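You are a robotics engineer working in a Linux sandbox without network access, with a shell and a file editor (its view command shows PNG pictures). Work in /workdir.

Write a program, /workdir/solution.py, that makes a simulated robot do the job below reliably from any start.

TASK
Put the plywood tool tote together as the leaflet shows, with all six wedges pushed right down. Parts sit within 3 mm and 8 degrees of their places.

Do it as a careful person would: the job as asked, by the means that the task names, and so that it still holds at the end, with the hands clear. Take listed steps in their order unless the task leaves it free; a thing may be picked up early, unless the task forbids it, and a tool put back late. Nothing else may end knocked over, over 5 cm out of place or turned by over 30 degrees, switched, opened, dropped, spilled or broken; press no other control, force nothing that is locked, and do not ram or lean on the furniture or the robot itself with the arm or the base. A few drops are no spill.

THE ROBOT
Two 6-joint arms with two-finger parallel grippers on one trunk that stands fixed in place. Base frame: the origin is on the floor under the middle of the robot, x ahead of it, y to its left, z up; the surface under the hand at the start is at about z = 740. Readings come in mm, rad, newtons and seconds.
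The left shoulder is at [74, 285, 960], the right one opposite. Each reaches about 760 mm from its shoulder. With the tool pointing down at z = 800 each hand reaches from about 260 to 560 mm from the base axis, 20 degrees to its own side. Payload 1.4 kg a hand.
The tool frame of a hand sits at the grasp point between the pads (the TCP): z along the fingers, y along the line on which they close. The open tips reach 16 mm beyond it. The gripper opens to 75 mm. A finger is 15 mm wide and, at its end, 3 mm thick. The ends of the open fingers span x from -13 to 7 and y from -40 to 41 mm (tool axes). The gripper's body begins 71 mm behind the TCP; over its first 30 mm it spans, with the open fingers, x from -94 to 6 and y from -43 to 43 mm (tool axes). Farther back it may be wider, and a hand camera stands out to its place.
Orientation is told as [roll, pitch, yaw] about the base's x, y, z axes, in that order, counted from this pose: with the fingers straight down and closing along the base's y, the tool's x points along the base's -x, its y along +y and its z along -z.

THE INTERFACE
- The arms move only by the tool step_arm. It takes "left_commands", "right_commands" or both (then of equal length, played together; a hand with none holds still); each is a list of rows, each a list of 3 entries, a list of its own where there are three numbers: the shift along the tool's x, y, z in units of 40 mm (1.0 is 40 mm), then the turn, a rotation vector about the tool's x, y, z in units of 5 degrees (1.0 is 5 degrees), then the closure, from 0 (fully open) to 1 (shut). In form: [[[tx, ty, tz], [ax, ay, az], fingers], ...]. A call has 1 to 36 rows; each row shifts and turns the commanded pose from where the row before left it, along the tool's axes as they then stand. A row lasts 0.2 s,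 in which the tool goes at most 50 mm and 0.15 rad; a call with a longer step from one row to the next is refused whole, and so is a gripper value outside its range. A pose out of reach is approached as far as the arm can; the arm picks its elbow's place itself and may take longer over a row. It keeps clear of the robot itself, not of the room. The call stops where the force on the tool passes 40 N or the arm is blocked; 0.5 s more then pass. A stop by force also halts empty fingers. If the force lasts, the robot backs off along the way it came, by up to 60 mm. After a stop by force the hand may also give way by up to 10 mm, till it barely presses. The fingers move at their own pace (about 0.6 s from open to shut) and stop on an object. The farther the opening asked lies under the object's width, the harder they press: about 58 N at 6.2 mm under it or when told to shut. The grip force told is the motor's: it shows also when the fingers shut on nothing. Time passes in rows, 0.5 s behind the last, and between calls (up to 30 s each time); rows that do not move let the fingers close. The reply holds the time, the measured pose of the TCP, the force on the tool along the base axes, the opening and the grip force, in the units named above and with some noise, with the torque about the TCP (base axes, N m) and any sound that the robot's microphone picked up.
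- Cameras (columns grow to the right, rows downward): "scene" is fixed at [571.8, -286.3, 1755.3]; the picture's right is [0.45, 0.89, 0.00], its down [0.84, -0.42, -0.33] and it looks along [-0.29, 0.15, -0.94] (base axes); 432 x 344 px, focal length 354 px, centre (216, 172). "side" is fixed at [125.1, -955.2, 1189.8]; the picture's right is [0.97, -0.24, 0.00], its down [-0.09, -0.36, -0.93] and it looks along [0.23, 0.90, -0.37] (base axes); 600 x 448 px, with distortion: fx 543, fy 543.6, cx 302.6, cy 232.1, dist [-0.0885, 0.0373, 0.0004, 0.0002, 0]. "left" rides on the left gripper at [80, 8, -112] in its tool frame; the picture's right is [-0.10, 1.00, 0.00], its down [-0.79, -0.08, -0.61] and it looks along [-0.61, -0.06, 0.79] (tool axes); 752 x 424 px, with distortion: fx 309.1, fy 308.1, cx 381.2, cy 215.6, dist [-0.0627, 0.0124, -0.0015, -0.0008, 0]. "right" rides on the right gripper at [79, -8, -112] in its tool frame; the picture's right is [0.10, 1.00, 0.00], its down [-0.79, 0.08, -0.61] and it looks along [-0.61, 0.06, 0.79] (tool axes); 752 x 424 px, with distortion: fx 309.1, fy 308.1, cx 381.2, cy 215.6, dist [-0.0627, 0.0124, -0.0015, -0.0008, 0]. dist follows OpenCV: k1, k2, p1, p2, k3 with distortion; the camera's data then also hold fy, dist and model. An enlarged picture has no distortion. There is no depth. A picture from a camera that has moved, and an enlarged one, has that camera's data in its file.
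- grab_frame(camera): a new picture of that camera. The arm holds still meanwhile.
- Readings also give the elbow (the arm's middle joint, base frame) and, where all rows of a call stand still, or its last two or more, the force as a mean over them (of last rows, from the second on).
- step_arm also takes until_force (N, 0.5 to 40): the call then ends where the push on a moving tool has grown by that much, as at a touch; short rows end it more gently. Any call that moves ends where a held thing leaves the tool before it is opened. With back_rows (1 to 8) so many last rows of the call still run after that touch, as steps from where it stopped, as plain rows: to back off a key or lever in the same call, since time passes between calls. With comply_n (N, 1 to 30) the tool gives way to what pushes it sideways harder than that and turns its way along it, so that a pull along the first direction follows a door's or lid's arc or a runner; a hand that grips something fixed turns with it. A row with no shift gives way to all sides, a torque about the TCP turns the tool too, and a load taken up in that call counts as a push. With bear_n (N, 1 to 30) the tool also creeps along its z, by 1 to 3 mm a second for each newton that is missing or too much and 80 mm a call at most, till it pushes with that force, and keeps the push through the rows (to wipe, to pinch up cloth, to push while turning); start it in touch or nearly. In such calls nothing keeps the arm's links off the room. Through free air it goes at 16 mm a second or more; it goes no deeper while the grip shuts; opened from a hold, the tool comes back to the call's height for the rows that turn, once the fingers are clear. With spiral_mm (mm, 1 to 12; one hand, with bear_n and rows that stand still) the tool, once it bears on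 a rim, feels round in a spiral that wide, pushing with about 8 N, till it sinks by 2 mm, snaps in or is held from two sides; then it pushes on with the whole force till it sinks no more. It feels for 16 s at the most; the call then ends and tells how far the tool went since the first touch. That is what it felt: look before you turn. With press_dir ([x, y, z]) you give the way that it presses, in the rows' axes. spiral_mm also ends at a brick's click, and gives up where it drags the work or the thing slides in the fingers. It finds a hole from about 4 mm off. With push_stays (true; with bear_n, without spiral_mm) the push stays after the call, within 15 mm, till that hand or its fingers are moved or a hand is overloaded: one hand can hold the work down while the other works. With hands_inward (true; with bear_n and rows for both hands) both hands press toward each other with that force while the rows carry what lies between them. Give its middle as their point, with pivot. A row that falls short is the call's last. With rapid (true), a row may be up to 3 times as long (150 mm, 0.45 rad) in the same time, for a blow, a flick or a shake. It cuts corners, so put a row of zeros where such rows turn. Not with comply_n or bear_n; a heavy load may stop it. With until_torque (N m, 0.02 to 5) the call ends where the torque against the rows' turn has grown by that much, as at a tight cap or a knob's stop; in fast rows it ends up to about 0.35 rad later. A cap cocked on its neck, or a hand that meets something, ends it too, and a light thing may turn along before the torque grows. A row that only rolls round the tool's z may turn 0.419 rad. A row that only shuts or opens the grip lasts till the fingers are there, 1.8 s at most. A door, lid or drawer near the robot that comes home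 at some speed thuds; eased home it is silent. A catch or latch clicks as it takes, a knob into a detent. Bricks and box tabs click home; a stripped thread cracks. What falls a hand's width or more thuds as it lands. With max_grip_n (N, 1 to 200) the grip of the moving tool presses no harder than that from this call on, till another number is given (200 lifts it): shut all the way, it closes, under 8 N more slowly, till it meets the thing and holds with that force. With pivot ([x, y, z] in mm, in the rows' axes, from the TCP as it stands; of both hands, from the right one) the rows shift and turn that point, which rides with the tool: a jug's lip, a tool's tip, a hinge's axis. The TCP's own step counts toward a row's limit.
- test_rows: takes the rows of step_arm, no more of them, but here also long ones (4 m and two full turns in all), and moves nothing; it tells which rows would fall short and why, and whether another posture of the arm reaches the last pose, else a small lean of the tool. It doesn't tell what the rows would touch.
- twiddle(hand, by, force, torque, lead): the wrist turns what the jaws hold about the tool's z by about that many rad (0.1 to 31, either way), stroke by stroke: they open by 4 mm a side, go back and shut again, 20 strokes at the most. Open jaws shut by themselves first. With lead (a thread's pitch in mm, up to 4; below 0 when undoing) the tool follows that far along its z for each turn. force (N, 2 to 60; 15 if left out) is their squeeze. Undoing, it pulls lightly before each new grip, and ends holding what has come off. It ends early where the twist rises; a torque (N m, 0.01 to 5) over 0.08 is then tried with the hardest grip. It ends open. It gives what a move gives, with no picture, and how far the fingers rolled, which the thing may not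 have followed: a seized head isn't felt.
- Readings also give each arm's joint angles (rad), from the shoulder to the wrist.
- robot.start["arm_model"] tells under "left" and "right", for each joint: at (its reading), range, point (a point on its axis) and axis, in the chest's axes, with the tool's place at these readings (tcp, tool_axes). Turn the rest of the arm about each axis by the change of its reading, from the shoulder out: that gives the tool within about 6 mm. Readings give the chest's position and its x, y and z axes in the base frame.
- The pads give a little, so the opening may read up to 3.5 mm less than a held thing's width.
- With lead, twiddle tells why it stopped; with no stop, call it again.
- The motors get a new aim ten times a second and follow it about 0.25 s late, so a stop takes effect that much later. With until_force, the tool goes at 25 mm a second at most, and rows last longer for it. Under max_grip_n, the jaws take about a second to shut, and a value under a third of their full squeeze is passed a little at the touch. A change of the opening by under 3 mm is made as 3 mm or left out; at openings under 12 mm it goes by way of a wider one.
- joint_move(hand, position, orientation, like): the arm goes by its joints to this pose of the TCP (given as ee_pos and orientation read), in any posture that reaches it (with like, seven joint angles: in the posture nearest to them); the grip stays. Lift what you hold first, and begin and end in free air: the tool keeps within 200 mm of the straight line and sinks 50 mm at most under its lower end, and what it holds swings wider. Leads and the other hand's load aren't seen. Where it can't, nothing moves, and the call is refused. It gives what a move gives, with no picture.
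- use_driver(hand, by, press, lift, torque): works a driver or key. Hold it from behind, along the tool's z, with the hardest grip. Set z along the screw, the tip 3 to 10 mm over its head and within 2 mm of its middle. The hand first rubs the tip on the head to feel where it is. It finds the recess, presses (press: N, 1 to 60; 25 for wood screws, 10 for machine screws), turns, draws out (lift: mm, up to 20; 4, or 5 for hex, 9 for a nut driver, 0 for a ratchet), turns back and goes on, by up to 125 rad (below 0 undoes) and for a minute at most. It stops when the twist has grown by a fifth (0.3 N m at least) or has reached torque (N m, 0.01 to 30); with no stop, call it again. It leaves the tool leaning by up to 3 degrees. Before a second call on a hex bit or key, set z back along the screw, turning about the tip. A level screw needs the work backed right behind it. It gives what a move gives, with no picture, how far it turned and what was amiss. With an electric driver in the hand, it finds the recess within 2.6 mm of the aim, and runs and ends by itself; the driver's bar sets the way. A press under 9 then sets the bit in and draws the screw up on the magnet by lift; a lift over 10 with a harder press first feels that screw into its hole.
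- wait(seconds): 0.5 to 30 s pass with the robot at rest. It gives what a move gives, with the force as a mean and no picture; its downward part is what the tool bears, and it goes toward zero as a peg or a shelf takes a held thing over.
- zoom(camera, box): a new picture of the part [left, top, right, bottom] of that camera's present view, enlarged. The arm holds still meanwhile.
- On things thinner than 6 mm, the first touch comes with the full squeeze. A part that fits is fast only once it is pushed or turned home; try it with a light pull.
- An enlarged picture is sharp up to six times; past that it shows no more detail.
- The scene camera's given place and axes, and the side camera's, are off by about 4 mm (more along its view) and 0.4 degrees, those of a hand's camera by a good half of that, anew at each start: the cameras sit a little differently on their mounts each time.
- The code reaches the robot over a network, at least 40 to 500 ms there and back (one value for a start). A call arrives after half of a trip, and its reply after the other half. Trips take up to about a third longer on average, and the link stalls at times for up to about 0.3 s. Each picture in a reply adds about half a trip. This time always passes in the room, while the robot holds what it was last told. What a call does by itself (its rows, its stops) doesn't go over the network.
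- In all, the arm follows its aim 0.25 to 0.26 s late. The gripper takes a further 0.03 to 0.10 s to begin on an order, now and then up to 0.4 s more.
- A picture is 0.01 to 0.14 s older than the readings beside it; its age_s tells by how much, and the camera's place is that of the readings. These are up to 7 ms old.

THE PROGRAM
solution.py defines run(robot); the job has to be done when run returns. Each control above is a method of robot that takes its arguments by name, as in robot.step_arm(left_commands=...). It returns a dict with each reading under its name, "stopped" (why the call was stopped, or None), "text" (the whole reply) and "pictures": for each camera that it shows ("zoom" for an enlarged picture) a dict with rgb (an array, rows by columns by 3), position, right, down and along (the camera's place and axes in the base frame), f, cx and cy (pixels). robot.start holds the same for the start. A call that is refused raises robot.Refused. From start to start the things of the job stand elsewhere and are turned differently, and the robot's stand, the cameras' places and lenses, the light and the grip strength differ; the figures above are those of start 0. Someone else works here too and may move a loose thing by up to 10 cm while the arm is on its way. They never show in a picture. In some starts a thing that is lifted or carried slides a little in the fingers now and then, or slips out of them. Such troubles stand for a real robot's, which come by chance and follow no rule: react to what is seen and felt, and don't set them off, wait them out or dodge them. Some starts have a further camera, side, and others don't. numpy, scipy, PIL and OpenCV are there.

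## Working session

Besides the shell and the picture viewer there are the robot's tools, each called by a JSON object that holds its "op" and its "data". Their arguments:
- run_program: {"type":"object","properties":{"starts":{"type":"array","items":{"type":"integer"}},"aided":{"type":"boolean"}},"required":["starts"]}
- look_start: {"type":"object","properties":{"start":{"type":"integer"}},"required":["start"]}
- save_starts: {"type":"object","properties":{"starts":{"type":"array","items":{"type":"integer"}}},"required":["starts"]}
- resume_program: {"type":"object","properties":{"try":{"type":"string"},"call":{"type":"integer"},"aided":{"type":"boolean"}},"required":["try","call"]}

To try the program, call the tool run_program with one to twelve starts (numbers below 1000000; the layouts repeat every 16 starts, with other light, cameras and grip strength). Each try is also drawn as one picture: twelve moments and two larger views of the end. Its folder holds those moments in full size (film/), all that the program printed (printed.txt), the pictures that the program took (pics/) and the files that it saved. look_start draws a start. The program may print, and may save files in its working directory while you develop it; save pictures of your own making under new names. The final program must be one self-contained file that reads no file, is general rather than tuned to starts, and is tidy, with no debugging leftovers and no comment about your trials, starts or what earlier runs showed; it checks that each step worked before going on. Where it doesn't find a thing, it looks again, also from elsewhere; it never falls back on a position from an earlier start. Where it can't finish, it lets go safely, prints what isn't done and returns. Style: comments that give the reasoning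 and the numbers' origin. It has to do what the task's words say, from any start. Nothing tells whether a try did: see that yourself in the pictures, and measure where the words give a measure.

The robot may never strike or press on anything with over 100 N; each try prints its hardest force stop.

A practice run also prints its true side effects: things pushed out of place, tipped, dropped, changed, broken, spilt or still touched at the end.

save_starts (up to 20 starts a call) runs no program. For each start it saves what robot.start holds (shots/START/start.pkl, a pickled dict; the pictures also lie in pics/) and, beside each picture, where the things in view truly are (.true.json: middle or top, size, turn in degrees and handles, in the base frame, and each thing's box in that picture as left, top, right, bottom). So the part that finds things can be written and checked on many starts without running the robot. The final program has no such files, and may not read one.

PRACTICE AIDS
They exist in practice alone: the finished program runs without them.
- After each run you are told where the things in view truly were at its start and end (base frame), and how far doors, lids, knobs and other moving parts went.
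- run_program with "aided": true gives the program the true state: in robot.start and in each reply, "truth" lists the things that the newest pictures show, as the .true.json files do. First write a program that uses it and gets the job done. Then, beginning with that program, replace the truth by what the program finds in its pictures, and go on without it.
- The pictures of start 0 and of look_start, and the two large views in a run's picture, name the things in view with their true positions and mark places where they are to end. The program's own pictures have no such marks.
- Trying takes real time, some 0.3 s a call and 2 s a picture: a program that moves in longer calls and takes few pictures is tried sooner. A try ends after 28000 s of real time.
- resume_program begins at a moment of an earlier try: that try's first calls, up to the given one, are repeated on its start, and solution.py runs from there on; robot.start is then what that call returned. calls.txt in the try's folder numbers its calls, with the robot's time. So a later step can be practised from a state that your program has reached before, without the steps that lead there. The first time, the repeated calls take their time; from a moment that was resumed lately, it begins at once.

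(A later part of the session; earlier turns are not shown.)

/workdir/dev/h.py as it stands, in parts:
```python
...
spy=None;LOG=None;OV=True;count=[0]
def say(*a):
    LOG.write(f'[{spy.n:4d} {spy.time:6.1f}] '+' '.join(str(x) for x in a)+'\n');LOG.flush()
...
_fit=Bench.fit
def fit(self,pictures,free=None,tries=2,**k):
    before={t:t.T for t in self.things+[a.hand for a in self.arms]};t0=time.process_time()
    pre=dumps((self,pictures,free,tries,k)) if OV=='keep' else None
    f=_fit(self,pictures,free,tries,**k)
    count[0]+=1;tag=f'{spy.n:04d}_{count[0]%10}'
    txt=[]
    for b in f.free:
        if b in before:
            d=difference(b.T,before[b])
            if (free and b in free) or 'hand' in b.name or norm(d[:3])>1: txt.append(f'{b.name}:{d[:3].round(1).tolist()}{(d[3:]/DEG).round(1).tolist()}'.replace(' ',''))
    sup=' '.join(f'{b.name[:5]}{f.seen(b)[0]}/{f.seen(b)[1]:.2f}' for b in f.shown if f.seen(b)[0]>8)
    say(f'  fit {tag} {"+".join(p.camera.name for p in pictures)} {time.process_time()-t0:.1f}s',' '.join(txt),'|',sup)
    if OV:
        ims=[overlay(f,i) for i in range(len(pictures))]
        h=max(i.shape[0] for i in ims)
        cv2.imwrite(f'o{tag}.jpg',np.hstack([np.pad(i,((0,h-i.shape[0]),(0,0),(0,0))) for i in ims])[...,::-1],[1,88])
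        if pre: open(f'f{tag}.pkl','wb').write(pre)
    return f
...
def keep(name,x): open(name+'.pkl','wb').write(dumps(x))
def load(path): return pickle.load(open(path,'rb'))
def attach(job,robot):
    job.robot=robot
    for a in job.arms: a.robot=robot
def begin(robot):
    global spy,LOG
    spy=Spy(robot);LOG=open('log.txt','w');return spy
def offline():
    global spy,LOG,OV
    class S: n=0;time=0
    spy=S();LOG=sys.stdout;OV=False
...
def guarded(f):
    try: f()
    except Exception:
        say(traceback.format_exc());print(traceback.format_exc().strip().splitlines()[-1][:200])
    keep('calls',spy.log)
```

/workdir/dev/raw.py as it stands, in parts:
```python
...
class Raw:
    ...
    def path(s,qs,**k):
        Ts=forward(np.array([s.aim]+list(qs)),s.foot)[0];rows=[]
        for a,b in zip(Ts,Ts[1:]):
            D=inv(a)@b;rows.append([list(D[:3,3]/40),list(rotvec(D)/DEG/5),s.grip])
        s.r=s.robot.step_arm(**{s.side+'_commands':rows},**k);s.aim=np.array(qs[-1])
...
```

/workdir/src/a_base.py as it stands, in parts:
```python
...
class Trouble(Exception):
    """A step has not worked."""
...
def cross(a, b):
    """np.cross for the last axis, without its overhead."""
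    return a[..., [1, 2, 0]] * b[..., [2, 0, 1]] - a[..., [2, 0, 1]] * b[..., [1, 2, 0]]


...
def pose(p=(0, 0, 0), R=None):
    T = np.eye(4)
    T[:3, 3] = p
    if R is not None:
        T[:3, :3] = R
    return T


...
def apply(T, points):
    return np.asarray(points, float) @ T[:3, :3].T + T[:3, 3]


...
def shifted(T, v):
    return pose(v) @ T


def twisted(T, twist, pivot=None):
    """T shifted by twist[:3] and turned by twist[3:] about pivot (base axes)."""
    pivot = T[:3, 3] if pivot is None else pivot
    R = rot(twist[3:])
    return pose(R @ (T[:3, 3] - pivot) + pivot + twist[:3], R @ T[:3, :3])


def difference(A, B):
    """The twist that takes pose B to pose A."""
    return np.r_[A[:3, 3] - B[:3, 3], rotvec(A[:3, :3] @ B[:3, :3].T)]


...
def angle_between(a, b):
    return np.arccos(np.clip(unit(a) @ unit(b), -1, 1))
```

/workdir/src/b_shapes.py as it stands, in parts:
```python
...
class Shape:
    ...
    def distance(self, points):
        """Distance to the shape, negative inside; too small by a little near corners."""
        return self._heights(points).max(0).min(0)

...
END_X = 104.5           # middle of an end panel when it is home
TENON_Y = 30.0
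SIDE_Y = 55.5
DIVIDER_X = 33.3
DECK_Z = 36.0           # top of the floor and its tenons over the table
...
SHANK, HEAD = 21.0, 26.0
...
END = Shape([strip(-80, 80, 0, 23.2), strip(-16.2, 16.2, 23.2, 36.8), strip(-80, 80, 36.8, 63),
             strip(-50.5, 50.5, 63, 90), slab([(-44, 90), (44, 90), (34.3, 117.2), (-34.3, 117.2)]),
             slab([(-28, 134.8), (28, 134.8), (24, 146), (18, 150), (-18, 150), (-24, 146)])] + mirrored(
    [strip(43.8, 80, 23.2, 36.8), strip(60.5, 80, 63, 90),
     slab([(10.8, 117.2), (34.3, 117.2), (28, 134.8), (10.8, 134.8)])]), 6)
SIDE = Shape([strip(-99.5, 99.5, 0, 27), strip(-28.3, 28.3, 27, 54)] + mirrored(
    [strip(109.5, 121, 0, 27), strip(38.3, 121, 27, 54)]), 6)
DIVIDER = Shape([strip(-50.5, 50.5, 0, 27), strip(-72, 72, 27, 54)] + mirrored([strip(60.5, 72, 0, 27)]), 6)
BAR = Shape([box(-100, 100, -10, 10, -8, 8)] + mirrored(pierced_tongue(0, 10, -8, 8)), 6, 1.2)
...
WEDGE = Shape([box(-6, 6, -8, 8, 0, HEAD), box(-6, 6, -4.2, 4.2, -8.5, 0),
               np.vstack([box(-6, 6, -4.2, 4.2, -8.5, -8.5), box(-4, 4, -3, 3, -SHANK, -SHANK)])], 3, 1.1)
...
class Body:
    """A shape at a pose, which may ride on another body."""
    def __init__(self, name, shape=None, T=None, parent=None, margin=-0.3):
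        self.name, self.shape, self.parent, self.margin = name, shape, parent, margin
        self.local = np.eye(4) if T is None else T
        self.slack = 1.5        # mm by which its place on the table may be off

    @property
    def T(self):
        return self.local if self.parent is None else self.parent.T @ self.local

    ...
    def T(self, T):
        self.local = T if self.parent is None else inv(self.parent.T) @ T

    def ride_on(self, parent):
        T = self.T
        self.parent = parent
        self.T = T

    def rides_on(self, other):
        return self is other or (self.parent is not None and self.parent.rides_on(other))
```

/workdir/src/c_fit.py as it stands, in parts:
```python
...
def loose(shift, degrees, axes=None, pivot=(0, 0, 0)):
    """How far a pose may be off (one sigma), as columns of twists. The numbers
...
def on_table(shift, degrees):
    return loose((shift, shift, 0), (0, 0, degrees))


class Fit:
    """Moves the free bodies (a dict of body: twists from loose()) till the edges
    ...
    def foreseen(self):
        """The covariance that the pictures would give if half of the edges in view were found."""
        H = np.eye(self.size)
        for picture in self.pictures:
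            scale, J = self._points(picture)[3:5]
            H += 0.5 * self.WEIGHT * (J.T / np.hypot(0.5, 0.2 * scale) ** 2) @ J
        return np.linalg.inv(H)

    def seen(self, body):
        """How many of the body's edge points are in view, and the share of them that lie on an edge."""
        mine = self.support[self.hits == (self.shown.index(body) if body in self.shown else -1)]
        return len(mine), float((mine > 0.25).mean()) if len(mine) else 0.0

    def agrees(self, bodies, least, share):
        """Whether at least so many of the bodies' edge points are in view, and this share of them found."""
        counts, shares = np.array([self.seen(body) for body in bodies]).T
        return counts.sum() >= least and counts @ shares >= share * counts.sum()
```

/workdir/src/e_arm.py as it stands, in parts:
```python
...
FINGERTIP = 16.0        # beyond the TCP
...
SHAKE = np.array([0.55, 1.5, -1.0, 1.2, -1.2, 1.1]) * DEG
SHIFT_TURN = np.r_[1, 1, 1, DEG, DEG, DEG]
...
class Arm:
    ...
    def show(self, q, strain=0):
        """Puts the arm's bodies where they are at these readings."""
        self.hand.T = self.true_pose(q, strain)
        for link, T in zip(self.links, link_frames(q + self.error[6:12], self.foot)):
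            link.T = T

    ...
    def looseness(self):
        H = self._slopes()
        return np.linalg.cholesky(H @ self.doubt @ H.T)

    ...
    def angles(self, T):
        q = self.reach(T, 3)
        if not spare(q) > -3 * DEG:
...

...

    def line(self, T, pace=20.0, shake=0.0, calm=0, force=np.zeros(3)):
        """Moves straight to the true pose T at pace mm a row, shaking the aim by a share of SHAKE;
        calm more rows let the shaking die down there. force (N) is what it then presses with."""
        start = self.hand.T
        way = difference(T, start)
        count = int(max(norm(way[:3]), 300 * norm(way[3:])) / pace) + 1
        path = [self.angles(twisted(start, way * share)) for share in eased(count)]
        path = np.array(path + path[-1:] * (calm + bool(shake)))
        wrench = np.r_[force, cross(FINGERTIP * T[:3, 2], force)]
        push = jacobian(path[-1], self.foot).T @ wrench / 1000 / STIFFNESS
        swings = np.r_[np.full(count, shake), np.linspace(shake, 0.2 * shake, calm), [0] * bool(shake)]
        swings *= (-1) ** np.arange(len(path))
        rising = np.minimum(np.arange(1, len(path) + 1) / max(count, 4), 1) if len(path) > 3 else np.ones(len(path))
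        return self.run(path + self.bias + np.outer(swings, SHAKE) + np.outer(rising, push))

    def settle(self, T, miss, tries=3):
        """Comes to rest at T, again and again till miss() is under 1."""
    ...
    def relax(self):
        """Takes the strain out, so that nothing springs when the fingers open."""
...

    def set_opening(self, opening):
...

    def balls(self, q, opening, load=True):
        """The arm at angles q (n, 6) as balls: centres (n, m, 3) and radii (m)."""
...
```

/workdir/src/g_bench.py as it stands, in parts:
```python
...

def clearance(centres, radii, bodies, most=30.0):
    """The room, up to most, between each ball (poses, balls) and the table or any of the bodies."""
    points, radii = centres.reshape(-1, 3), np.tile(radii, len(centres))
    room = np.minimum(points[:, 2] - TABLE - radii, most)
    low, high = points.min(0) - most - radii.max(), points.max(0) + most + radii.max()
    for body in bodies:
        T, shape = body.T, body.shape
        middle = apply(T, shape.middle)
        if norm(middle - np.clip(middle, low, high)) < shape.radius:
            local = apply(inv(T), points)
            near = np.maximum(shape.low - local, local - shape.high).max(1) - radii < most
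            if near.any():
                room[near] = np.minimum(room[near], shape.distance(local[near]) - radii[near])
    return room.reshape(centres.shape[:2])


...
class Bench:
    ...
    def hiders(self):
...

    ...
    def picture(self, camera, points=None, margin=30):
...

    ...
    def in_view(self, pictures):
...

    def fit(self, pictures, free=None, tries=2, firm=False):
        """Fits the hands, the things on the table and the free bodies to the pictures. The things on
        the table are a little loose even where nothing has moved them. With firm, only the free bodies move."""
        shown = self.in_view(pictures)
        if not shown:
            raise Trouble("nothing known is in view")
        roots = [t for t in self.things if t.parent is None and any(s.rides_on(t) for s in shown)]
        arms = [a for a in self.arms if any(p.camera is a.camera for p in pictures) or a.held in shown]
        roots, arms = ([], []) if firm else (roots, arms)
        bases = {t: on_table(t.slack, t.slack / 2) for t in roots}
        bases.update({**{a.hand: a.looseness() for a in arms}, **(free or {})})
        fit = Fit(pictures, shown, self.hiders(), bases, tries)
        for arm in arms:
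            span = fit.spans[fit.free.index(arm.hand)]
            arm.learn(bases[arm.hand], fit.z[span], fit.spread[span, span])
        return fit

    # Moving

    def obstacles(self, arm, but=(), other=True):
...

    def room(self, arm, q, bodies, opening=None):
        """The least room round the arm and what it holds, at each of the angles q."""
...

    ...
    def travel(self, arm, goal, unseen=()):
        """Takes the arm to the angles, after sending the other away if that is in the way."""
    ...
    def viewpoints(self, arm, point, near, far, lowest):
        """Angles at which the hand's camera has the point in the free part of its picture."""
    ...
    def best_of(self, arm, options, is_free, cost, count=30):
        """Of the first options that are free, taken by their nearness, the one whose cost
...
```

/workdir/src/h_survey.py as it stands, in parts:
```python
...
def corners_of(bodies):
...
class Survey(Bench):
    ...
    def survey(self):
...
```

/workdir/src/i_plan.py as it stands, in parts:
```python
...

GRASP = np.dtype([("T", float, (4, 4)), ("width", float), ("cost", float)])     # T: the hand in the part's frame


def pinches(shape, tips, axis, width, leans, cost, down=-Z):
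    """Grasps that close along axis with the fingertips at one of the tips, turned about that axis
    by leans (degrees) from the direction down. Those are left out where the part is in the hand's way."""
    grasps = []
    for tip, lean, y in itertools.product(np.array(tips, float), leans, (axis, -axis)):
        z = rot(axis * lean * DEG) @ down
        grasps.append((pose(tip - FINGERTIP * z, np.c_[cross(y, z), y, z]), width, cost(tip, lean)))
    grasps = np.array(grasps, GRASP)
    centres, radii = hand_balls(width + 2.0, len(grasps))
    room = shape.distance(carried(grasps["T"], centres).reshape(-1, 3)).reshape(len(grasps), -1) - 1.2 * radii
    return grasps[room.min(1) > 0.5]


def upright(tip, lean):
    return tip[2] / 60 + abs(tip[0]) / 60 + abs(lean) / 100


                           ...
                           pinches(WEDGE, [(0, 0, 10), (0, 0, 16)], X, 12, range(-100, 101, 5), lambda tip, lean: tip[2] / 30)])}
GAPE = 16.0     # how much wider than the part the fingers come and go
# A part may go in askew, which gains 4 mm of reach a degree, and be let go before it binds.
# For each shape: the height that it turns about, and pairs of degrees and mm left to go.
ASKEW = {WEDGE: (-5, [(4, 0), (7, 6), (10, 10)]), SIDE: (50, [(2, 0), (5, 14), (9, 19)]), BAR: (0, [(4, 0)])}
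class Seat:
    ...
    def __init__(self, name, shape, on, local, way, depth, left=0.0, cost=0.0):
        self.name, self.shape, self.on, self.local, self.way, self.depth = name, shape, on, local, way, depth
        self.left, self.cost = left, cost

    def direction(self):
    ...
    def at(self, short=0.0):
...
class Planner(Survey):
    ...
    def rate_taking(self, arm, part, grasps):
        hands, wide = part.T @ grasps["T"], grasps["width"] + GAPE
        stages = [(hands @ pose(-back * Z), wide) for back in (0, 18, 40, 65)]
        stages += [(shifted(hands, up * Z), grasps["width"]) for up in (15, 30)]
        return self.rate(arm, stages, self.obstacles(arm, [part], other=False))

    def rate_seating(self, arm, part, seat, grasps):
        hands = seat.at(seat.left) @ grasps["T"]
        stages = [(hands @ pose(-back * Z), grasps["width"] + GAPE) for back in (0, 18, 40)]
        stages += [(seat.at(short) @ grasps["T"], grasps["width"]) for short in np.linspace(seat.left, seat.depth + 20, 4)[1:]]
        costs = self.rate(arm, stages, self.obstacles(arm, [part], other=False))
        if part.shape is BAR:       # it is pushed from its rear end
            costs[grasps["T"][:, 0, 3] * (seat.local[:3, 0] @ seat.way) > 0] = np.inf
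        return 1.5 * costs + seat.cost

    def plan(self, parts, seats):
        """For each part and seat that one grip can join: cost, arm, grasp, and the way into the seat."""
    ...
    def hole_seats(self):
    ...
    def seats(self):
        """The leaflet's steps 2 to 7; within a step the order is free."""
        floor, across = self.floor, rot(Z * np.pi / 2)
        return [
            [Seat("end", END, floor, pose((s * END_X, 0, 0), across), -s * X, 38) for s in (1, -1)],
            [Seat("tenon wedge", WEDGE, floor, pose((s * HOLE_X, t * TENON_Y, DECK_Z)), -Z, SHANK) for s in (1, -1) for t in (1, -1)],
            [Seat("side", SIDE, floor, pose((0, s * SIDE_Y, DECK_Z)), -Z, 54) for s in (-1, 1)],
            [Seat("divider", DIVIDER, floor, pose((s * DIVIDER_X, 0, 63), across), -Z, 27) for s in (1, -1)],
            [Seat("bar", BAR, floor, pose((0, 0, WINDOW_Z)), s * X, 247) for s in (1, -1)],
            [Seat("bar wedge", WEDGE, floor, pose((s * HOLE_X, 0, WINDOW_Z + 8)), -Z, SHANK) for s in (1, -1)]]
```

View /workdir/tmp/m1.png

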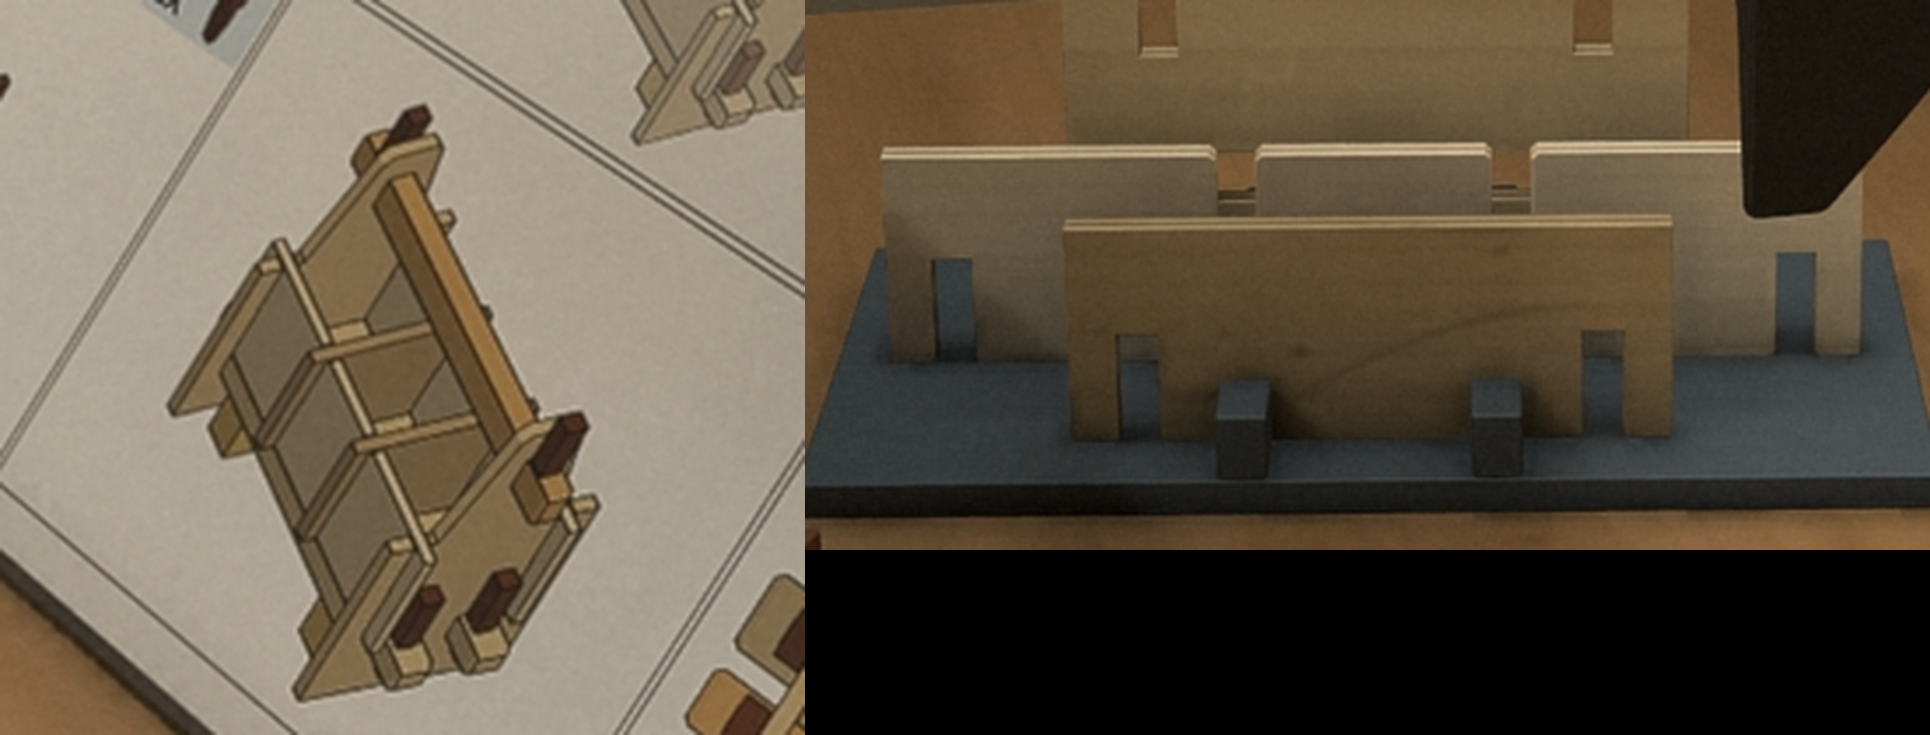

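```bash
cd /workdir
python3 - <<'E'
import re
def sub(f,a,b,n=1):
    s=open(f).read(); assert s.count(a)>=1,(f,a); open(f,'w').write(s.replace(a,b) if n==0 else s.replace(a,b,n))
sub('src/i_plan.py','pose((s * DIVIDER_X, 0, 63), across), -Z, 27)','pose((s * DIVIDER_X, 0, DECK_Z), across), -Z, 54)')
sub('src/i_plan.py','''GRASP = np.dtype([("T", float, (4, 4)), ("width", float), ("cost", float)])     # T: the hand in the part's frame
''','''# T is the hand in the part's frame, depth the way from where the fingertips first pass the part.
GRASP = np.dtype([("T", float, (4, 4)), ("width", float), ("depth", float), ("cost", float)])
''')
sub('src/i_plan.py','''        grasps.append((pose(tip - FINGERTIP * z, np.c_[cross(y, z), y, z]), width, cost(tip, lean)))
''','''        backs = np.arange(160.0)
        depth = backs[shape.distance(tip - np.outer(backs, z)) < 5].max()
        grasps.append((pose(tip - FINGERTIP * z, np.c_[cross(y, z), y, z]), width, depth, cost(tip, lean)))
''')
sub('src/i_plan.py','''        stages = [(hands @ pose(-back * Z), wide) for back in (0, 18, 40, 65)]
''','''        stages = [(backed(hands, share * (grasps["depth"] + HOVER)), wide) for share in (0, 1, 0.33, 0.67)]
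''')
sub('src/i_plan.py','''        stages = [(hands @ pose(-back * Z), grasps["width"] + GAPE) for back in (0, 18, 40)]
''','''        stages = [(backed(hands, share * (grasps["depth"] + 15)), grasps["width"] + GAPE) for share in (0, 1, 0.5)]
''')
sub('src/i_plan.py','''GAPE = 16.0     # how much wider than the part the fingers come and go
''','''GAPE = 16.0     # how much wider than the part the fingers come and go
HOVER = 35.0    # how far from the part they wait for the first look
''')
sub('src/i_plan.py','''def upright(tip, lean):''','''def backed(hands, way):
    """Hand poses drawn back along the fingers."""
    hands = hands.copy()
    hands[..., :3, 3] -= np.asarray(way)[..., None] * hands[..., :3, 2]
    return hands


def upright(tip, lean):''')
# fit: doubt between bodies
sub('src/c_fit.py','''    def seen(self, body):''','''    def doubt_between(self, body, other, points, spread):
        """Covariances (n, 3, 3) of the body's place against the other's, at each of the points."""
        J = np.zeros((len(points), self.size, 3))
        for free, basis, columns in zip(self.free, self.basis, self.spans):
            moves = basis[:3].T + cross(basis[3:].T[None], (points - free.T[:3, 3])[:, None])
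            J[:, columns] = (body.rides_on(free) - other.rides_on(free)) * moves
        return J.transpose(0, 2, 1) @ spread @ J

    def seen(self, body):''')
sub('src/b_shapes.py','''        self.slack = 1.5        # mm by which its place on the table may be off
''','''        self.slack = 1.5        # mm by which its place on the table may be off
        self.home = None        # for a part of the tote, where it belongs on its parent
''')
sub('src/g_bench.py','''    def fit(self, pictures, free=None, tries=2, firm=False):
        """Fits the hands, the things on the table and the free bodies to the pictures. The things on
        the table are a little loose even where nothing has moved them. With firm, only the free bodies move."""
        shown = self.in_view(pictures)
        if not shown:
            raise Trouble("nothing known is in view")
        roots = [t for t in self.things if t.parent is None and any(s.rides_on(t) for s in shown)]
        arms = [a for a in self.arms if any(p.camera is a.camera for p in pictures) or a.held in shown]
        roots, arms = ([], []) if firm else (roots, arms)
        bases = {t: on_table(t.slack, t.slack / 2) for t in roots}
        bases.update({**{a.hand: a.looseness() for a in arms}, **(free or {})})
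        fit = Fit(pictures, shown, self.hiders(), bases, tries)
        for arm in arms:
''','''    def fit(self, pictures, free=None, tries=2, firm=False):
        """Fits the hands, the things on the table and the free bodies to the pictures. The things on
        the table are a little loose even where nothing has moved them, and the tote's parts have
        their play. With firm, only the free bodies move; with no tries, nothing does."""
        shown, free = self.in_view(pictures), free or {}
        if not shown:
            raise Trouble("nothing known is in view")
        roots = [t for t in self.things if t.parent is None and any(s.rides_on(t) for s in shown)]
        arms = [a for a in self.arms if any(p.camera is a.camera for p in pictures) or a.held in shown]
        built = [t for t in shown if t.home is not None and t.shape in PLAY and t not in free]
        roots, arms, built = ([], [], []) if firm else (roots, arms, built)
        for part in built if tries else []:
            part.local = part.home
        bases = {t: on_table(t.slack, t.slack / 2) for t in roots}
        bases.update({t: loose(*PLAY[t.shape], t.T) for t in built})
        bases.update({**{a.hand: a.looseness() for a in arms}, **free})
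        fit = Fit(pictures, shown, self.hiders(), bases, tries)
        for arm in arms if tries else []:
''')
sub('src/g_bench.py','''def clearance(centres''','''# What the joints' clearances leave a built-in part: mm along and degrees about its own axes.
PLAY = {END: ((0.5, 0.5, 0), (0.3, 0, 0.3)), SIDE: ((0.5, 0.6, 0.2), (0.7, 0, 0.3)), DIVIDER: ((0.6, 0.6, 0.2), (0.7, 0, 0.4)),
        BAR: ((1.0, 0.6, 0.4), (0, 0, 0.3)), WEDGE: ((0.4, 0.3, 0.3), (0, 0, 0))}


def clearance(centres''')
sub('src/e_arm.py','''    def line(self, T, pace=20.0, shake=0.0, calm=0, force=np.zeros(3)):
        """Moves straight to the true pose T at pace mm a row, shaking the aim by a share of SHAKE;
        calm more rows let the shaking die down there. force (N) is what it then presses with."""''','''    def line(self, T, pace=20.0, shake=0.0, calm=0, force=np.zeros(3), point=None):
        """Moves straight to the true pose T at pace mm a row, shaking the aim by a share of SHAKE;
        calm more rows let the shaking die down there. It then presses at the point with force (N)."""''')
sub('src/e_arm.py','''        wrench = np.r_[force, cross(FINGERTIP * T[:3, 2], force)]
''','''        wrench = np.r_[force, cross(FINGERTIP * T[:3, 2] if point is None else point - T[:3, 3], force)]
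''')
E
cat > src/j_work.py <<'E'
# ---------------------------------------------------------------------------
# Taking a part and setting it in
# ---------------------------------------------------------------------------

# The points of a part that have to meet their openings, and the mm left to go when they do.
KEYS = {END: [(-TENON_Y, 0, 30), (TENON_Y, 0, 30)], WEDGE: [(0, 0, -SHANK)], SIDE: [(-END_X, 0, 0), (END_X, 0, 0)],
        DIVIDER: [(-SIDE_Y, 0, 0), (SIDE_Y, 0, 0)], BAR: [(138, 0, 0)]}
GATES = {END: [38], WEDGE: [SHANK], SIDE: [54, 27], DIVIDER: [54, 27], BAR: [247, 38]}


def keys_of(seat):
    keys = np.array(KEYS[seat.shape], float)
    return keys * np.sign(seat.local[:3, 0] @ seat.way) if seat.shape is BAR else keys


def offsets(part, seat):
    """How far the part's key points lie short of their seat, and how they lie beside the way there."""
    gaps = apply(seat.at(), keys_of(seat)) - apply(part.T, keys_of(seat))
    short = gaps @ seat.direction()
    return short, gaps - np.outer(short, seat.direction())


class Worker(Planner):
    def in_hand(self, arm, slip):
        """How a held part may lie between the pads: it slides by slip mm and swings about the fingertips."""
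        tips = apply(arm.hand.T, FINGERTIP * Z) - arm.held.T[:3, 3]
        return loose((slip, 0.3, slip), (0.7, 1.5 * slip, 0.7), arm.hand.T, tips)

    def sight(self, arm, part):
        """Places the hand and a part that it is about to take."""
        tips = apply(arm.hand.T, FINGERTIP * Z)
        pictures = [self.picture(arm.camera)]
        if part.shape is WEDGE:
            pictures.append(self.picture(arm.camera, corners_of([part]), 30))
        free = {part: loose((0.6, 0.4, 0), (0.7, 0.7, 2 if part.shape is WEDGE else 0.3), part.T)} if part.parent else {}
        fit = self.fit(pictures, free, 3)
        if not fit.agrees([part], 15, 0.45):
            raise Trouble(f"the {part.name} is not where it was")

    def take(self, arm, part, grasp):
        def hand(back=0.0):
            return backed(part.T @ grasp["T"], back)

        def slip():
            return inv(hand()) @ arm.hand.T

        def miss():
            return np.abs((apply(slip(), FINGERTIP * Z) - FINGERTIP * Z) / (2.0, 1.5, 2.5)).max()

        arm.set_opening(grasp["width"] + GAPE)
        self.travel(arm, arm.angles(hand(grasp["depth"] + HOVER)))
        self.sight(arm, part)
        self.must(arm.line(hand(grasp["depth"] + 3), 15, 1.0, 3))
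        self.sight(arm, part)
        for _ in range(2):
            self.must(arm.settle(hand(), miss))
            self.sight(arm, part)
            say("take miss", round(miss(), 2), difference(slip(), np.eye(4)) / SHIFT_TURN)
            if miss() < 1:
                break
        # The pads square the part up between them; what is off within their plane stays.
        off = difference(slip(), np.eye(4)) * (1, 0, 1, 0, 1, 0)
        arm.set_opening(0)
        say("gap", arm.gap)
        if not -4.5 < arm.gap - grasp["width"] < 1.5:
            raise Trouble(f"the fingers have missed the {part.name}")
        part.parent, part.local, part.home = arm.hand, inv(grasp["T"] @ twisted(np.eye(4), off)), None
        arm.held = part
        self.must(arm.line(shifted(arm.hand.T, 32 * Z), 6, 0.6))
        self.watch(arm, [], 1.5)

    def must(self, stopped):
        if stopped:
            raise Trouble(stopped)

    def views(self, arm, eyes, points, get):
        pictures = [get(arm.camera)] + [get(eye, points, 35) for eye in eyes]
        if arm.held.shape is WEDGE:
            pictures.append(get(arm.camera, corners_of([arm.held]), 25))
        return pictures

    def watch(self, arm, eyes, slip=0.6, points=None):
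        """Places the held part and what is round it, by the hand's own camera and the other eyes."""
        part = arm.held
        fit = self.fit(self.views(arm, eyes, points, self.picture), {part: self.in_hand(arm, slip)}, 3)
        return fit

    def focus(self, seat, part):
        return np.vstack([apply(seat.at(short), keys_of(seat)) for short in (0, seat.depth)] + [corners_of([part])])

    def eyes_for(self, arm, seat):
        """The further cameras that it takes to line the held part up within 0.4 mm."""
        part, other = arm.held, arm.other
        points, across = self.focus(seat, part), np.eye(3) - 0.7 * np.outer(seat.direction(), seat.direction())

        def doubt(eyes):
            fit = self.fit(self.views(arm, eyes, points, self.imagined), {part: self.in_hand(arm, 2)}, 0)
            spreads = fit.doubt_between(part, seat.on, apply(part.T, keys_of(seat)), fit.foreseen())
            return np.sqrt(np.linalg.eigvalsh(across @ spreads @ across).max())

        say("doubts", doubt([]), doubt([self.scene]))
        if part.shape is WEDGE:
            return []
        arm.show(arm.angles(seat.at(seat.left) @ inv(part.local)))
        ghosts = [Body("", body.shape, body.T) for body in arm.bodies]
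        arm.show(arm.q, arm.aim - arm.q)
        bodies = self.obstacles(other)
        if other.opening < 75:
            other.set_opening(75)
        q = self.best_of(other, self.viewpoints(other, points.mean(0), 200, 340, 15),
                         lambda qs: (self.room(other, qs, bodies) > 25) & (clearance(*other.balls(qs, 75), arm.bodies + ghosts, 60).min(1) > 55),
                         lambda: 8 * doubt([other.camera]), 16)
        if q is None:
            return [self.scene]
        self.travel(other, q)
        self.fit([self.picture(other.camera)], tries=3)
        say("doubt with other", doubt([other.camera]))
        return [other.camera]

    def insert(self, arm, seat):
        part = arm.held

        def hand(short):
            return seat.at(short) @ inv(part.local)

        def miss():
            return norm(offsets(part, seat)[1], axis=1).max() / (1.1 if part.shape is not BAR else 1.6)

        def look(slip=0.6):
            self.watch(arm, eyes, slip, self.focus(seat, part))
            short, beside = offsets(part, seat)
            say("   at", short.round(1), (beside @ seat.on.T[:3, :3]).round(1).tolist(),
                (difference(part.T, seat.at())[3:] @ seat.on.T[:3, :3] / DEG).round(1), "bias", (arm.bias / DEG).round(2))
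            return short.max()

        def push(short, newtons, pace=4):
            point = apply(seat.at(short), keys_of(seat)).mean(0)
            self.must(arm.line(hand(short), pace, 0.8, 3, newtons * seat.direction() - Z * (part.shape is END), point))

        self.travel(arm, arm.angles(hand(seat.depth + 20)))
        arm.busy = True
        eyes = self.eyes_for(arm, seat)
        look(2)
        for gate in (g for g in GATES[part.shape] if g > seat.left + 5):
            for attempt in range(4):
                for _ in range(3 if gate == seat.depth or part.shape is BAR else 1):
                    self.must(arm.settle(hand(gate + 6), miss))
                    look()
                    if miss() < 1:
                        break
                push(gate - 9, 1.5)
                if look() < gate - 4:
                    break
            else:
                raise Trouble(f"the {part.name} doesn't go in")
        for newtons in {WEDGE: (8, 16, 26), BAR: (0, 0, 0), END: (3, 5, 7)}.get(part.shape, (4, 8, 14)):
            push(seat.left, newtons * (seat.left == 0))
            if look() < seat.left + 0.8:
                break
        arm.relax()
        look()
        return eyes

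    def let_go(self, arm, seat, grasp, eyes):
        part = arm.held
        part.ride_on(seat.on)
        arm.held = None
        arm.set_opening(grasp["width"] + GAPE)
        self.must(arm.line(backed(arm.hand.T, grasp["depth"] + 15), 10, 0.5))
        arm.busy = False
        points = self.focus(seat, part)
        pictures = [self.picture(arm.camera)] + [self.picture(eye, points, 35) for eye in eyes + [arm.camera] * (part.shape is WEDGE)]
        self.fit(pictures, {part: loose(1, 1, part.T)}, 3)
        short, beside = offsets(part, seat)
        say("   left at", short.round(1), (beside @ seat.on.T[:3, :3]).round(1).tolist(),
            (difference(part.T, seat.at())[3:] @ seat.on.T[:3, :3] / DEG).round(1))
        part.home = seat.local
E
cat > src/k_job.py <<'E'
class Job(Worker):
    def spare_parts(self, shape):
        return [part for part in self.of(shape) if part.home is None]

    def next_seats(self):
        for step in self.steps:
            todo = [seat for seat in step if seat.part is None]
            if todo and not (step[0].shape is BAR and len(todo) < 2):
                return todo
        return []

    def one_part(self, todo):
        parts = self.spare_parts(todo[0].shape)
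        plans = self.plan(parts, todo)
        if not plans:
            plans = self.plan([p for p in parts if p.parent is None], self.hole_seats())
        if not plans:
            raise Trouble("no plan")
        best = min(itertools.permutations(parts, min(len(parts), len(todo))), key=lambda ps: sum(plans.get(k, (20,))[0] for k in zip(ps, todo)))
        keys = [k for k in zip(best, todo) if k in plans and todo[0].shape is not BAR] or list(plans)
        part, seat = min(keys, key=lambda k: plans[k][0])
        cost, arm, grasp, way = plans[part, seat]
        say("=====", seat.name, seat.local[:3, 3], "part", part.T[:3, 3].round(), arm.side, round(cost, 1), "left", way.left, "ask", way.cost,
            "lean", round(angle_between((way.at() @ grasp["T"])[:3, 2], -Z) / DEG), "w", grasp["width"])
        self.take(arm, part, grasp)
        eyes = self.insert(arm, way)
        self.let_go(arm, way, grasp, eyes)
        if seat.on is self.block:
            part.home = None
        else:
            seat.part = part
            part.home = seat.local @ (HALF_TURN if part.local[:3, 0] @ seat.local[:3, 0] < 0 else np.eye(4))
E
python3 - <<'E'
s=open('/workdir/src/i_plan.py').read()
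s=s.replace("        self.left, self.cost = left, cost\n","        self.left, self.cost, self.part = left, cost, None\n")
open('/workdir/src/i_plan.py','w').write(s)
E
cat > solution.py <<'E'
import sys; sys.path.insert(0,'/workdir/dev')
import drive
def run(robot): drive.run(robot)
E
cat > dev/drive.py <<'E'
"""dev driver: runs the job part by part, with checkpoints; settings in /workdir/dev/cfg.py"""
import h
from h import *
def run(robot):
    cfg={};exec(open('/workdir/dev/cfg.py').read(),cfg)
    h.OV=cfg.get('OV',True)
    robot=begin(robot)
    def main():
        if cfg.get('RESUME'):
            job=load(cfg['RESUME']);attach(job,robot);robot.n=int(cfg['RESUME'].split('_')[-1][:-4])
        else:
            job=Job(robot);job.survey();job.steps=job.seats()
        n=0
        while job.next_seats() and n<cfg.get('PARTS',99):
            keep(f'ck_{robot.n}',job);say('CHECKPOINT',robot.n)
            job.one_part(job.next_seats());n+=1
        keep(f'ck_{robot.n}',job);say('CHECKPOINT',robot.n)
    guarded(main)
E
cat > dev/cfg.py <<'E'
OV='keep'
PARTS=3
E
cd dev; python3 - <<'E'
from h import *
offline()
b=load('../runs/014_start2/survey.pkl');b.__class__=Job
for t in b.things: t.home=None
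b.steps=b.seats()
t0=time.time();pl=b.plan(b.of(END),b.steps[0]);print(time.time()-t0)
for k,v in pl.items(): print(k[0].T[:3,3],k[1].local[:3,3],v[0],v[1].side,v[2])
E
```

```text
0.11798429489135742
[517.5  423.47 749.  ] [104.5   0.    0. ] 1.6867405990726914 left ([[-0.766044443118978, 0.0, 0.6427876096865393, -10.284601754984628], [0.0, 1.0, 0.0, 0.0], [-0.6427876096865393, 0.0, -0.766044443118978, 82.25671108990365], [0.0, 0.0, 0.0, 1.0]], 9.0, 61.0, 1.5666666666666669)
[517.5  423.47 749.  ] [-104.5    0.     0. ] 2.052794158775622 left ([[-0.6427876096865394, 0.0, 0.766044443118978, -12.256711089903648], [0.0, 1.0, 0.0, 0.0], [-0.766044443118978, 0.0, -0.6427876096865394, 80.28460175498464], [0.0, 0.0, 0.0, 1.0]], 9.0, 56.0, 1.6666666666666667)
[ 516.05 -368.74  749.  ] [-104.5    0.     0. ] 1.729072184084133 right ([[0.766044443118978, -0.0, -0.6427876096865393, 10.284601754984628], [0.0, -1.0, 0.0, 0.0], [-0.6427876096865393, -0.0, -0.766044443118978, 82.25671108990365], [0.0, 0.0, 0.0, 1.0]], 9.0, 61.0, 1.5666666666666669)
```

{"op": "run_program", "data": {"starts": [2]}}

```text
start 2: the program ran to its end; ended at 56 s after 33 calls; force stops 0; side effects: tote end0 is still touched; picture: runs/015_start2/film.png
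truly, at the start (base frame, mm): tote floor middle [516.0, 42.0, 758.0], turned -99.0 degrees; handle bar middle [644.0, 66.0, 767.0], turned -91.0 degrees; tote end middle [517.0, 422.0, 824.0], turned 1.0 degrees; tote side middle [518.0, 367.0, 776.0], turned 1.0 degrees; tote divider middle [520.0, 312.0, 776.0], turned 1.0 degrees; tote end middle [514.0, -370.0, 824.0], turned -1.0 degrees; tote side middle [515.0, -315.0, 776.0], turned -1.0 degrees; tote divider middle [515.0, -260.0, 776.0], turned -1.0 degrees; wedge middle [370.0, 145.0, 770.0], turned -90.0 degrees; wedge middle [336.0, 127.0, 763.0], turned 123.0 degrees; wedge middle [370.0, 53.0, 770.0], turned -90.0 degrees; wedge middle [370.0, 7.0, 770.0], turned -90.0 degrees; wedge middle [404.0, -19.0, 763.0], turned -177.0 degrees; wedge middle [403.0, -108.0, 763.0], turned -58.0 degrees; wedge block middle [370.0, 30.0, 754.0], turned -90.0 degrees; left panel holder middle [518.0, 367.0, 752.0], turned -89.0 degrees
truly, at the end (base frame, mm): tote floor middle [516.0, 42.0, 758.0], turned -99.0 degrees; handle bar middle [644.0, 66.0, 767.0], turned -91.0 degrees; tote end middle [541.0, 207.0, 817.0], turned -8.0 degrees; tote side middle [518.0, 369.0, 776.0], turned 1.0 degrees; tote divider middle [520.0, 314.0, 776.0], turned 1.0 degrees; tote end middle [514.0, -370.0, 824.0], turned -1.0 degrees; tote side middle [515.0, -315.0, 776.0], turned -1.0 degrees; tote divider middle [515.0, -260.0, 776.0], turned -1.0 degrees; wedge middle [370.0, 145.0, 770.0], turned -90.0 degrees; wedge middle [336.0, 127.0, 763.0], turned 123.0 degrees; wedge middle [370.0, 53.0, 770.0], turned -90.0 degrees; wedge middle [370.0, 7.0, 770.0], turned -90.0 degrees; wedge middle [404.0, -19.0, 763.0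], turned -177.0 degrees; wedge middle [403.0, -108.0, 763.0], turned -58.0 degrees; left panel holder middle [518.0, 369.0, 752.0], turned -89.0 degrees; handle rest middle [644.0, 66.0, 749.0], turned -91.0 degrees
AttributeError: 'Fit' object has no attribute 'support'
```

```bash
cd /workdir; sed -n '/CHECKPOINT/,$p' runs/015_start2/log.txt | cut -c1-330
```

```text
[  19   27.6] CHECKPOINT 19
[  19   27.6] ===== end [104.5   0.    0. ] part [518. 424. 749.] left 1.7 left 0 ask 0.0 lean 40 w 9.0
[  22   34.3]   fit 0022_4 left 0.1s lefthand:[-3.9,2.6,-5.1][0.5,1.2,-0.7] end:[0.4,-0.2,0.0][0.0,-0.0,-0.1] | floor153/0.80 rest30/0.80 bar172/0.93 holde124/0.89 end109/0.80 side133/0.93 divid113/0.91
[  24   37.2]   fit 0024_5 left 0.1s lefthand:[0.4,-0.8,0.3][0.0,-0.1,-0.1] end:[-0.5,0.7,0.0][0.2,-0.0,0.3] | floor110/0.83 rest29/0.76 bar142/0.96 holde108/0.85 end112/0.77 side133/0.91 divid104/0.90
[  26   41.6]   fit 0026_6 left 0.1s lefthand:[0.2,0.2,1.3][0.0,-0.1,0.1] end:[-0.1,0.1,0.0][0.4,0.1,-0.1] | floor49/0.88 rest27/0.59 bar109/0.92 holde82/0.82 end88/0.77 side128/0.91 divid82/0.96
[  26   41.6] take miss 1.07 [-1.56  1.59 -1.52 -0.05 -0.36 -0.45]
[  28   44.8]   fit 0028_7 left 0.1s lefthand:[-0.1,0.3,-0.1][0.1,0.1,0.1] end:[0.2,-0.6,0.0][0.0,0.0,-0.1] | floor49/0.86 rest28/0.64 bar109/0.94 holde75/0.79 end109/0.81 side127/0.91 divid78/1.00
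[  28   44.8] take miss 1.55 [ 0.21  2.28  0.45 -0.17 -0.1  -0.11]
[  29   46.7] gap 8.7
[  31   49.0]   fit 0031_8 left 0.1s holder:[-0.2,3.0,0.0][0.0,0.0,0.2] lefthand:[-0.0,-1.1,0.2][0.1,-0.0,-0.1] end:[0.5,-1.0,1.2][-0.0,-0.6,-0.3] | floor68/0.82 rest26/0.77 bar122/0.96 holde87/0.76 end65/0.63 side125/0.93 divid95/0.96
[  33   55.6] Traceback (most recent call last):
  File "/workdir/dev/h.py", line 79, in guarded
    try: f()
         ~^^
  File "/workdir/dev/drive.py", line 16, in main
    job.one_part(job.next_seats());n+=1
    ~~~~~~~~~~~~^^^^^^^^^^^^^^^^^^
  File "/workdir/src/k_job.py", line 26, in one_part
    eyes = self.insert(arm, way)
  File "/workdir/src/j_work.py", line 142, in insert
    eyes = self.eyes_for(arm, seat)
  File "/workdir/src/j_work.py", line 101, in eyes_for
    say("doubts", doubt([]), doubt([self.scene]))
                  ~~~~~^^^^
  File "/workdir/src/j_work.py", line 97, in doubt
    fit = self.fit(self.views(arm, eyes, points, self.imagined), {part: self.in_hand(arm, 2)}, 0)
  File "/workdir/dev/h.py", line 44, in fit
    sup=' '.join(f'{b.name[:5]}{f.seen(b)[0]}/{f.seen(b)[1]:.2f}' for b in f.shown if f.seen(b)[0]>8)
  File "/workdir/dev/h.py", line 44, in <genexpr>
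    sup=' '.join(f'{b.name[:5]}{f.seen(b)[0]}/{f.seen(b)[1]:.2f}' for b in f.shown if f.seen(b)[0]>8)
                                                                                      ~~~~~~^^^
  File "/workdir/src/c_fit.py", line 249, in seen
    mine = self.support[self.hits == (self.shown.index(body) if body in self.shown else -1)]
           ^^^^^^^^^^^^
AttributeError: 'Fit' object has no attribute 'support'
```

View /workdir/runs/015_start2/film.png

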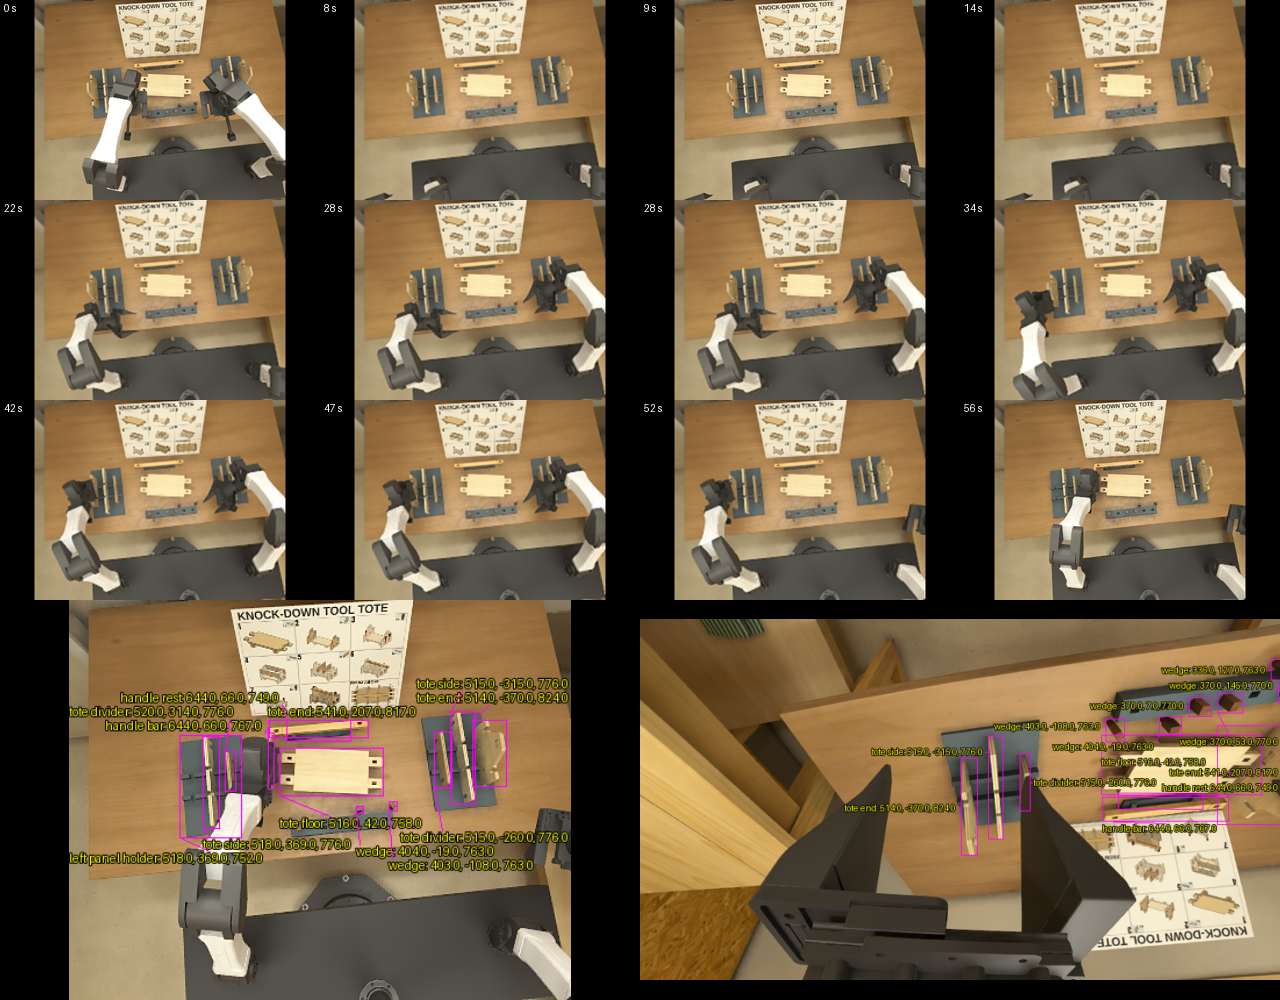

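```bash
cd /workdir; python3 - <<'E'
s=open('dev/h.py').read()
s=s.replace("""def fit(self,pictures,free=None,tries=2,**k):
""","""def fit(self,pictures,free=None,tries=2,**k):
    if not tries: return _fit(self,pictures,free,tries,**k)
""")
s=s.replace("""    sup=' '.join(f'{b.name[:5]}{f.seen(b)[0]}/{f.seen(b)[1]:.2f}' for b in f.shown if f.seen(b)[0]>8)
""","""    sup=' '.join(f'{b.name[:3]}{f.seen(b)[0]}/{f.seen(b)[1]*100:.0f}' for b in f.shown if f.seen(b)[0]>8 and (f.seen(b)[1]<.6 or (free and b in free) or b.name=='floor'))
""")
s=s.replace("""            if (free and b in free) or 'hand' in b.name or norm(d[:3])>1:""","""            if norm(d[:3])>1 or norm(d[3:])>DEG:""")
s=s.replace("""{"+".join(p.camera.name for p in pictures)}""","""{"".join(p.camera.name[0] for p in pictures)}""")
s=s.replace("txt.append(f'{b.name}:{d[:3].round(1).tolist()}{(d[3:]/DEG).round(1).tolist()}'.replace(' ',''))","txt.append(f'{b.name[:5]}:{d[:3].round(1).tolist()}{(d[3:]/DEG).round(1).tolist()}'.replace(' ',''))")
# record every move: aim and reading
s+='''
_run=Arm.run
def run_(self,path):
    r=_run(self,path)
    if VERBOSE: say('      ran',len(path),'lag',((self.aim-self.q)/DEG).round(2),'F',spy.last[self.side+'_wrist_force'])
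    return r
VERBOSE=False
Arm.run=run_
'''
open('dev/h.py','w').write(s)
s=open('dev/drive.py').read()
s=s.replace("    robot=begin(robot)","    h.VERBOSE=cfg.get('VERBOSE',False)\n    robot=begin(robot)")
open('dev/drive.py','w').write(s)
E
cat > dev/cfg.py <<'E'
OV='keep'
PARTS=3
VERBOSE=True
E
```

```text
(no output)
```

{"op": "run_program", "data": {"starts": [2]}}

```text
start 2: the program ran to its end; ended at 180 s after 107 calls; force stops 0; side effects: tote end0 is still touched; picture: runs/016_start2/film.png
truly, at the start (base frame, mm): tote floor middle [516.0, 42.0, 758.0], turned -99.0 degrees; handle bar middle [644.0, 66.0, 767.0], turned -91.0 degrees; tote end middle [517.0, 422.0, 824.0], turned 1.0 degrees; tote side middle [518.0, 367.0, 776.0], turned 1.0 degrees; tote divider middle [520.0, 312.0, 776.0], turned 1.0 degrees; tote end middle [514.0, -370.0, 824.0], turned -1.0 degrees; tote side middle [515.0, -315.0, 776.0], turned -1.0 degrees; tote divider middle [515.0, -260.0, 776.0], turned -1.0 degrees; wedge middle [370.0, 145.0, 770.0], turned -90.0 degrees; wedge middle [336.0, 127.0, 763.0], turned 123.0 degrees; wedge middle [370.0, 53.0, 770.0], turned -90.0 degrees; wedge middle [370.0, 7.0, 770.0], turned -90.0 degrees; wedge middle [404.0, -19.0, 763.0], turned -177.0 degrees; wedge middle [403.0, -108.0, 763.0], turned -58.0 degrees; wedge block middle [370.0, 30.0, 754.0], turned -90.0 degrees; left panel holder middle [518.0, 367.0, 752.0], turned -89.0 degrees
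truly, at the end (base frame, mm): tote floor middle [517.0, 37.0, 758.0], turned -99.0 degrees; handle bar middle [644.0, 66.0, 767.0], turned -91.0 degrees; tote end middle [539.0, 179.0, 815.0], turned -5.0 degrees; tote side middle [518.0, 367.0, 776.0], turned 2.0 degrees; tote divider middle [520.0, 313.0, 776.0], turned 2.0 degrees; tote end middle [514.0, -370.0, 824.0], turned -1.0 degrees; tote side middle [515.0, -315.0, 776.0], turned -1.0 degrees; tote divider middle [515.0, -260.0, 776.0], turned -1.0 degrees; wedge middle [370.0, 145.0, 770.0], turned -90.0 degrees; wedge middle [336.0, 127.0, 763.0], turned 123.0 degrees; wedge middle [370.0, 53.0, 770.0], turned -90.0 degrees; wedge middle [370.0, 7.0, 770.0], turned -90.0 degrees; wedge middle [404.0, -19.0, 763.0], turned -177.0 degrees; wedge middle [403.0, -108.0, 763.0], turned -58.0 degrees; handle rest middle [644.0, 66.0, 749.0], turned -91.0 degrees; left panel holder middle [518.0, 367.0, 752.0], turned -88.0 degrees
lib.Trouble: the end doesn't go in
```

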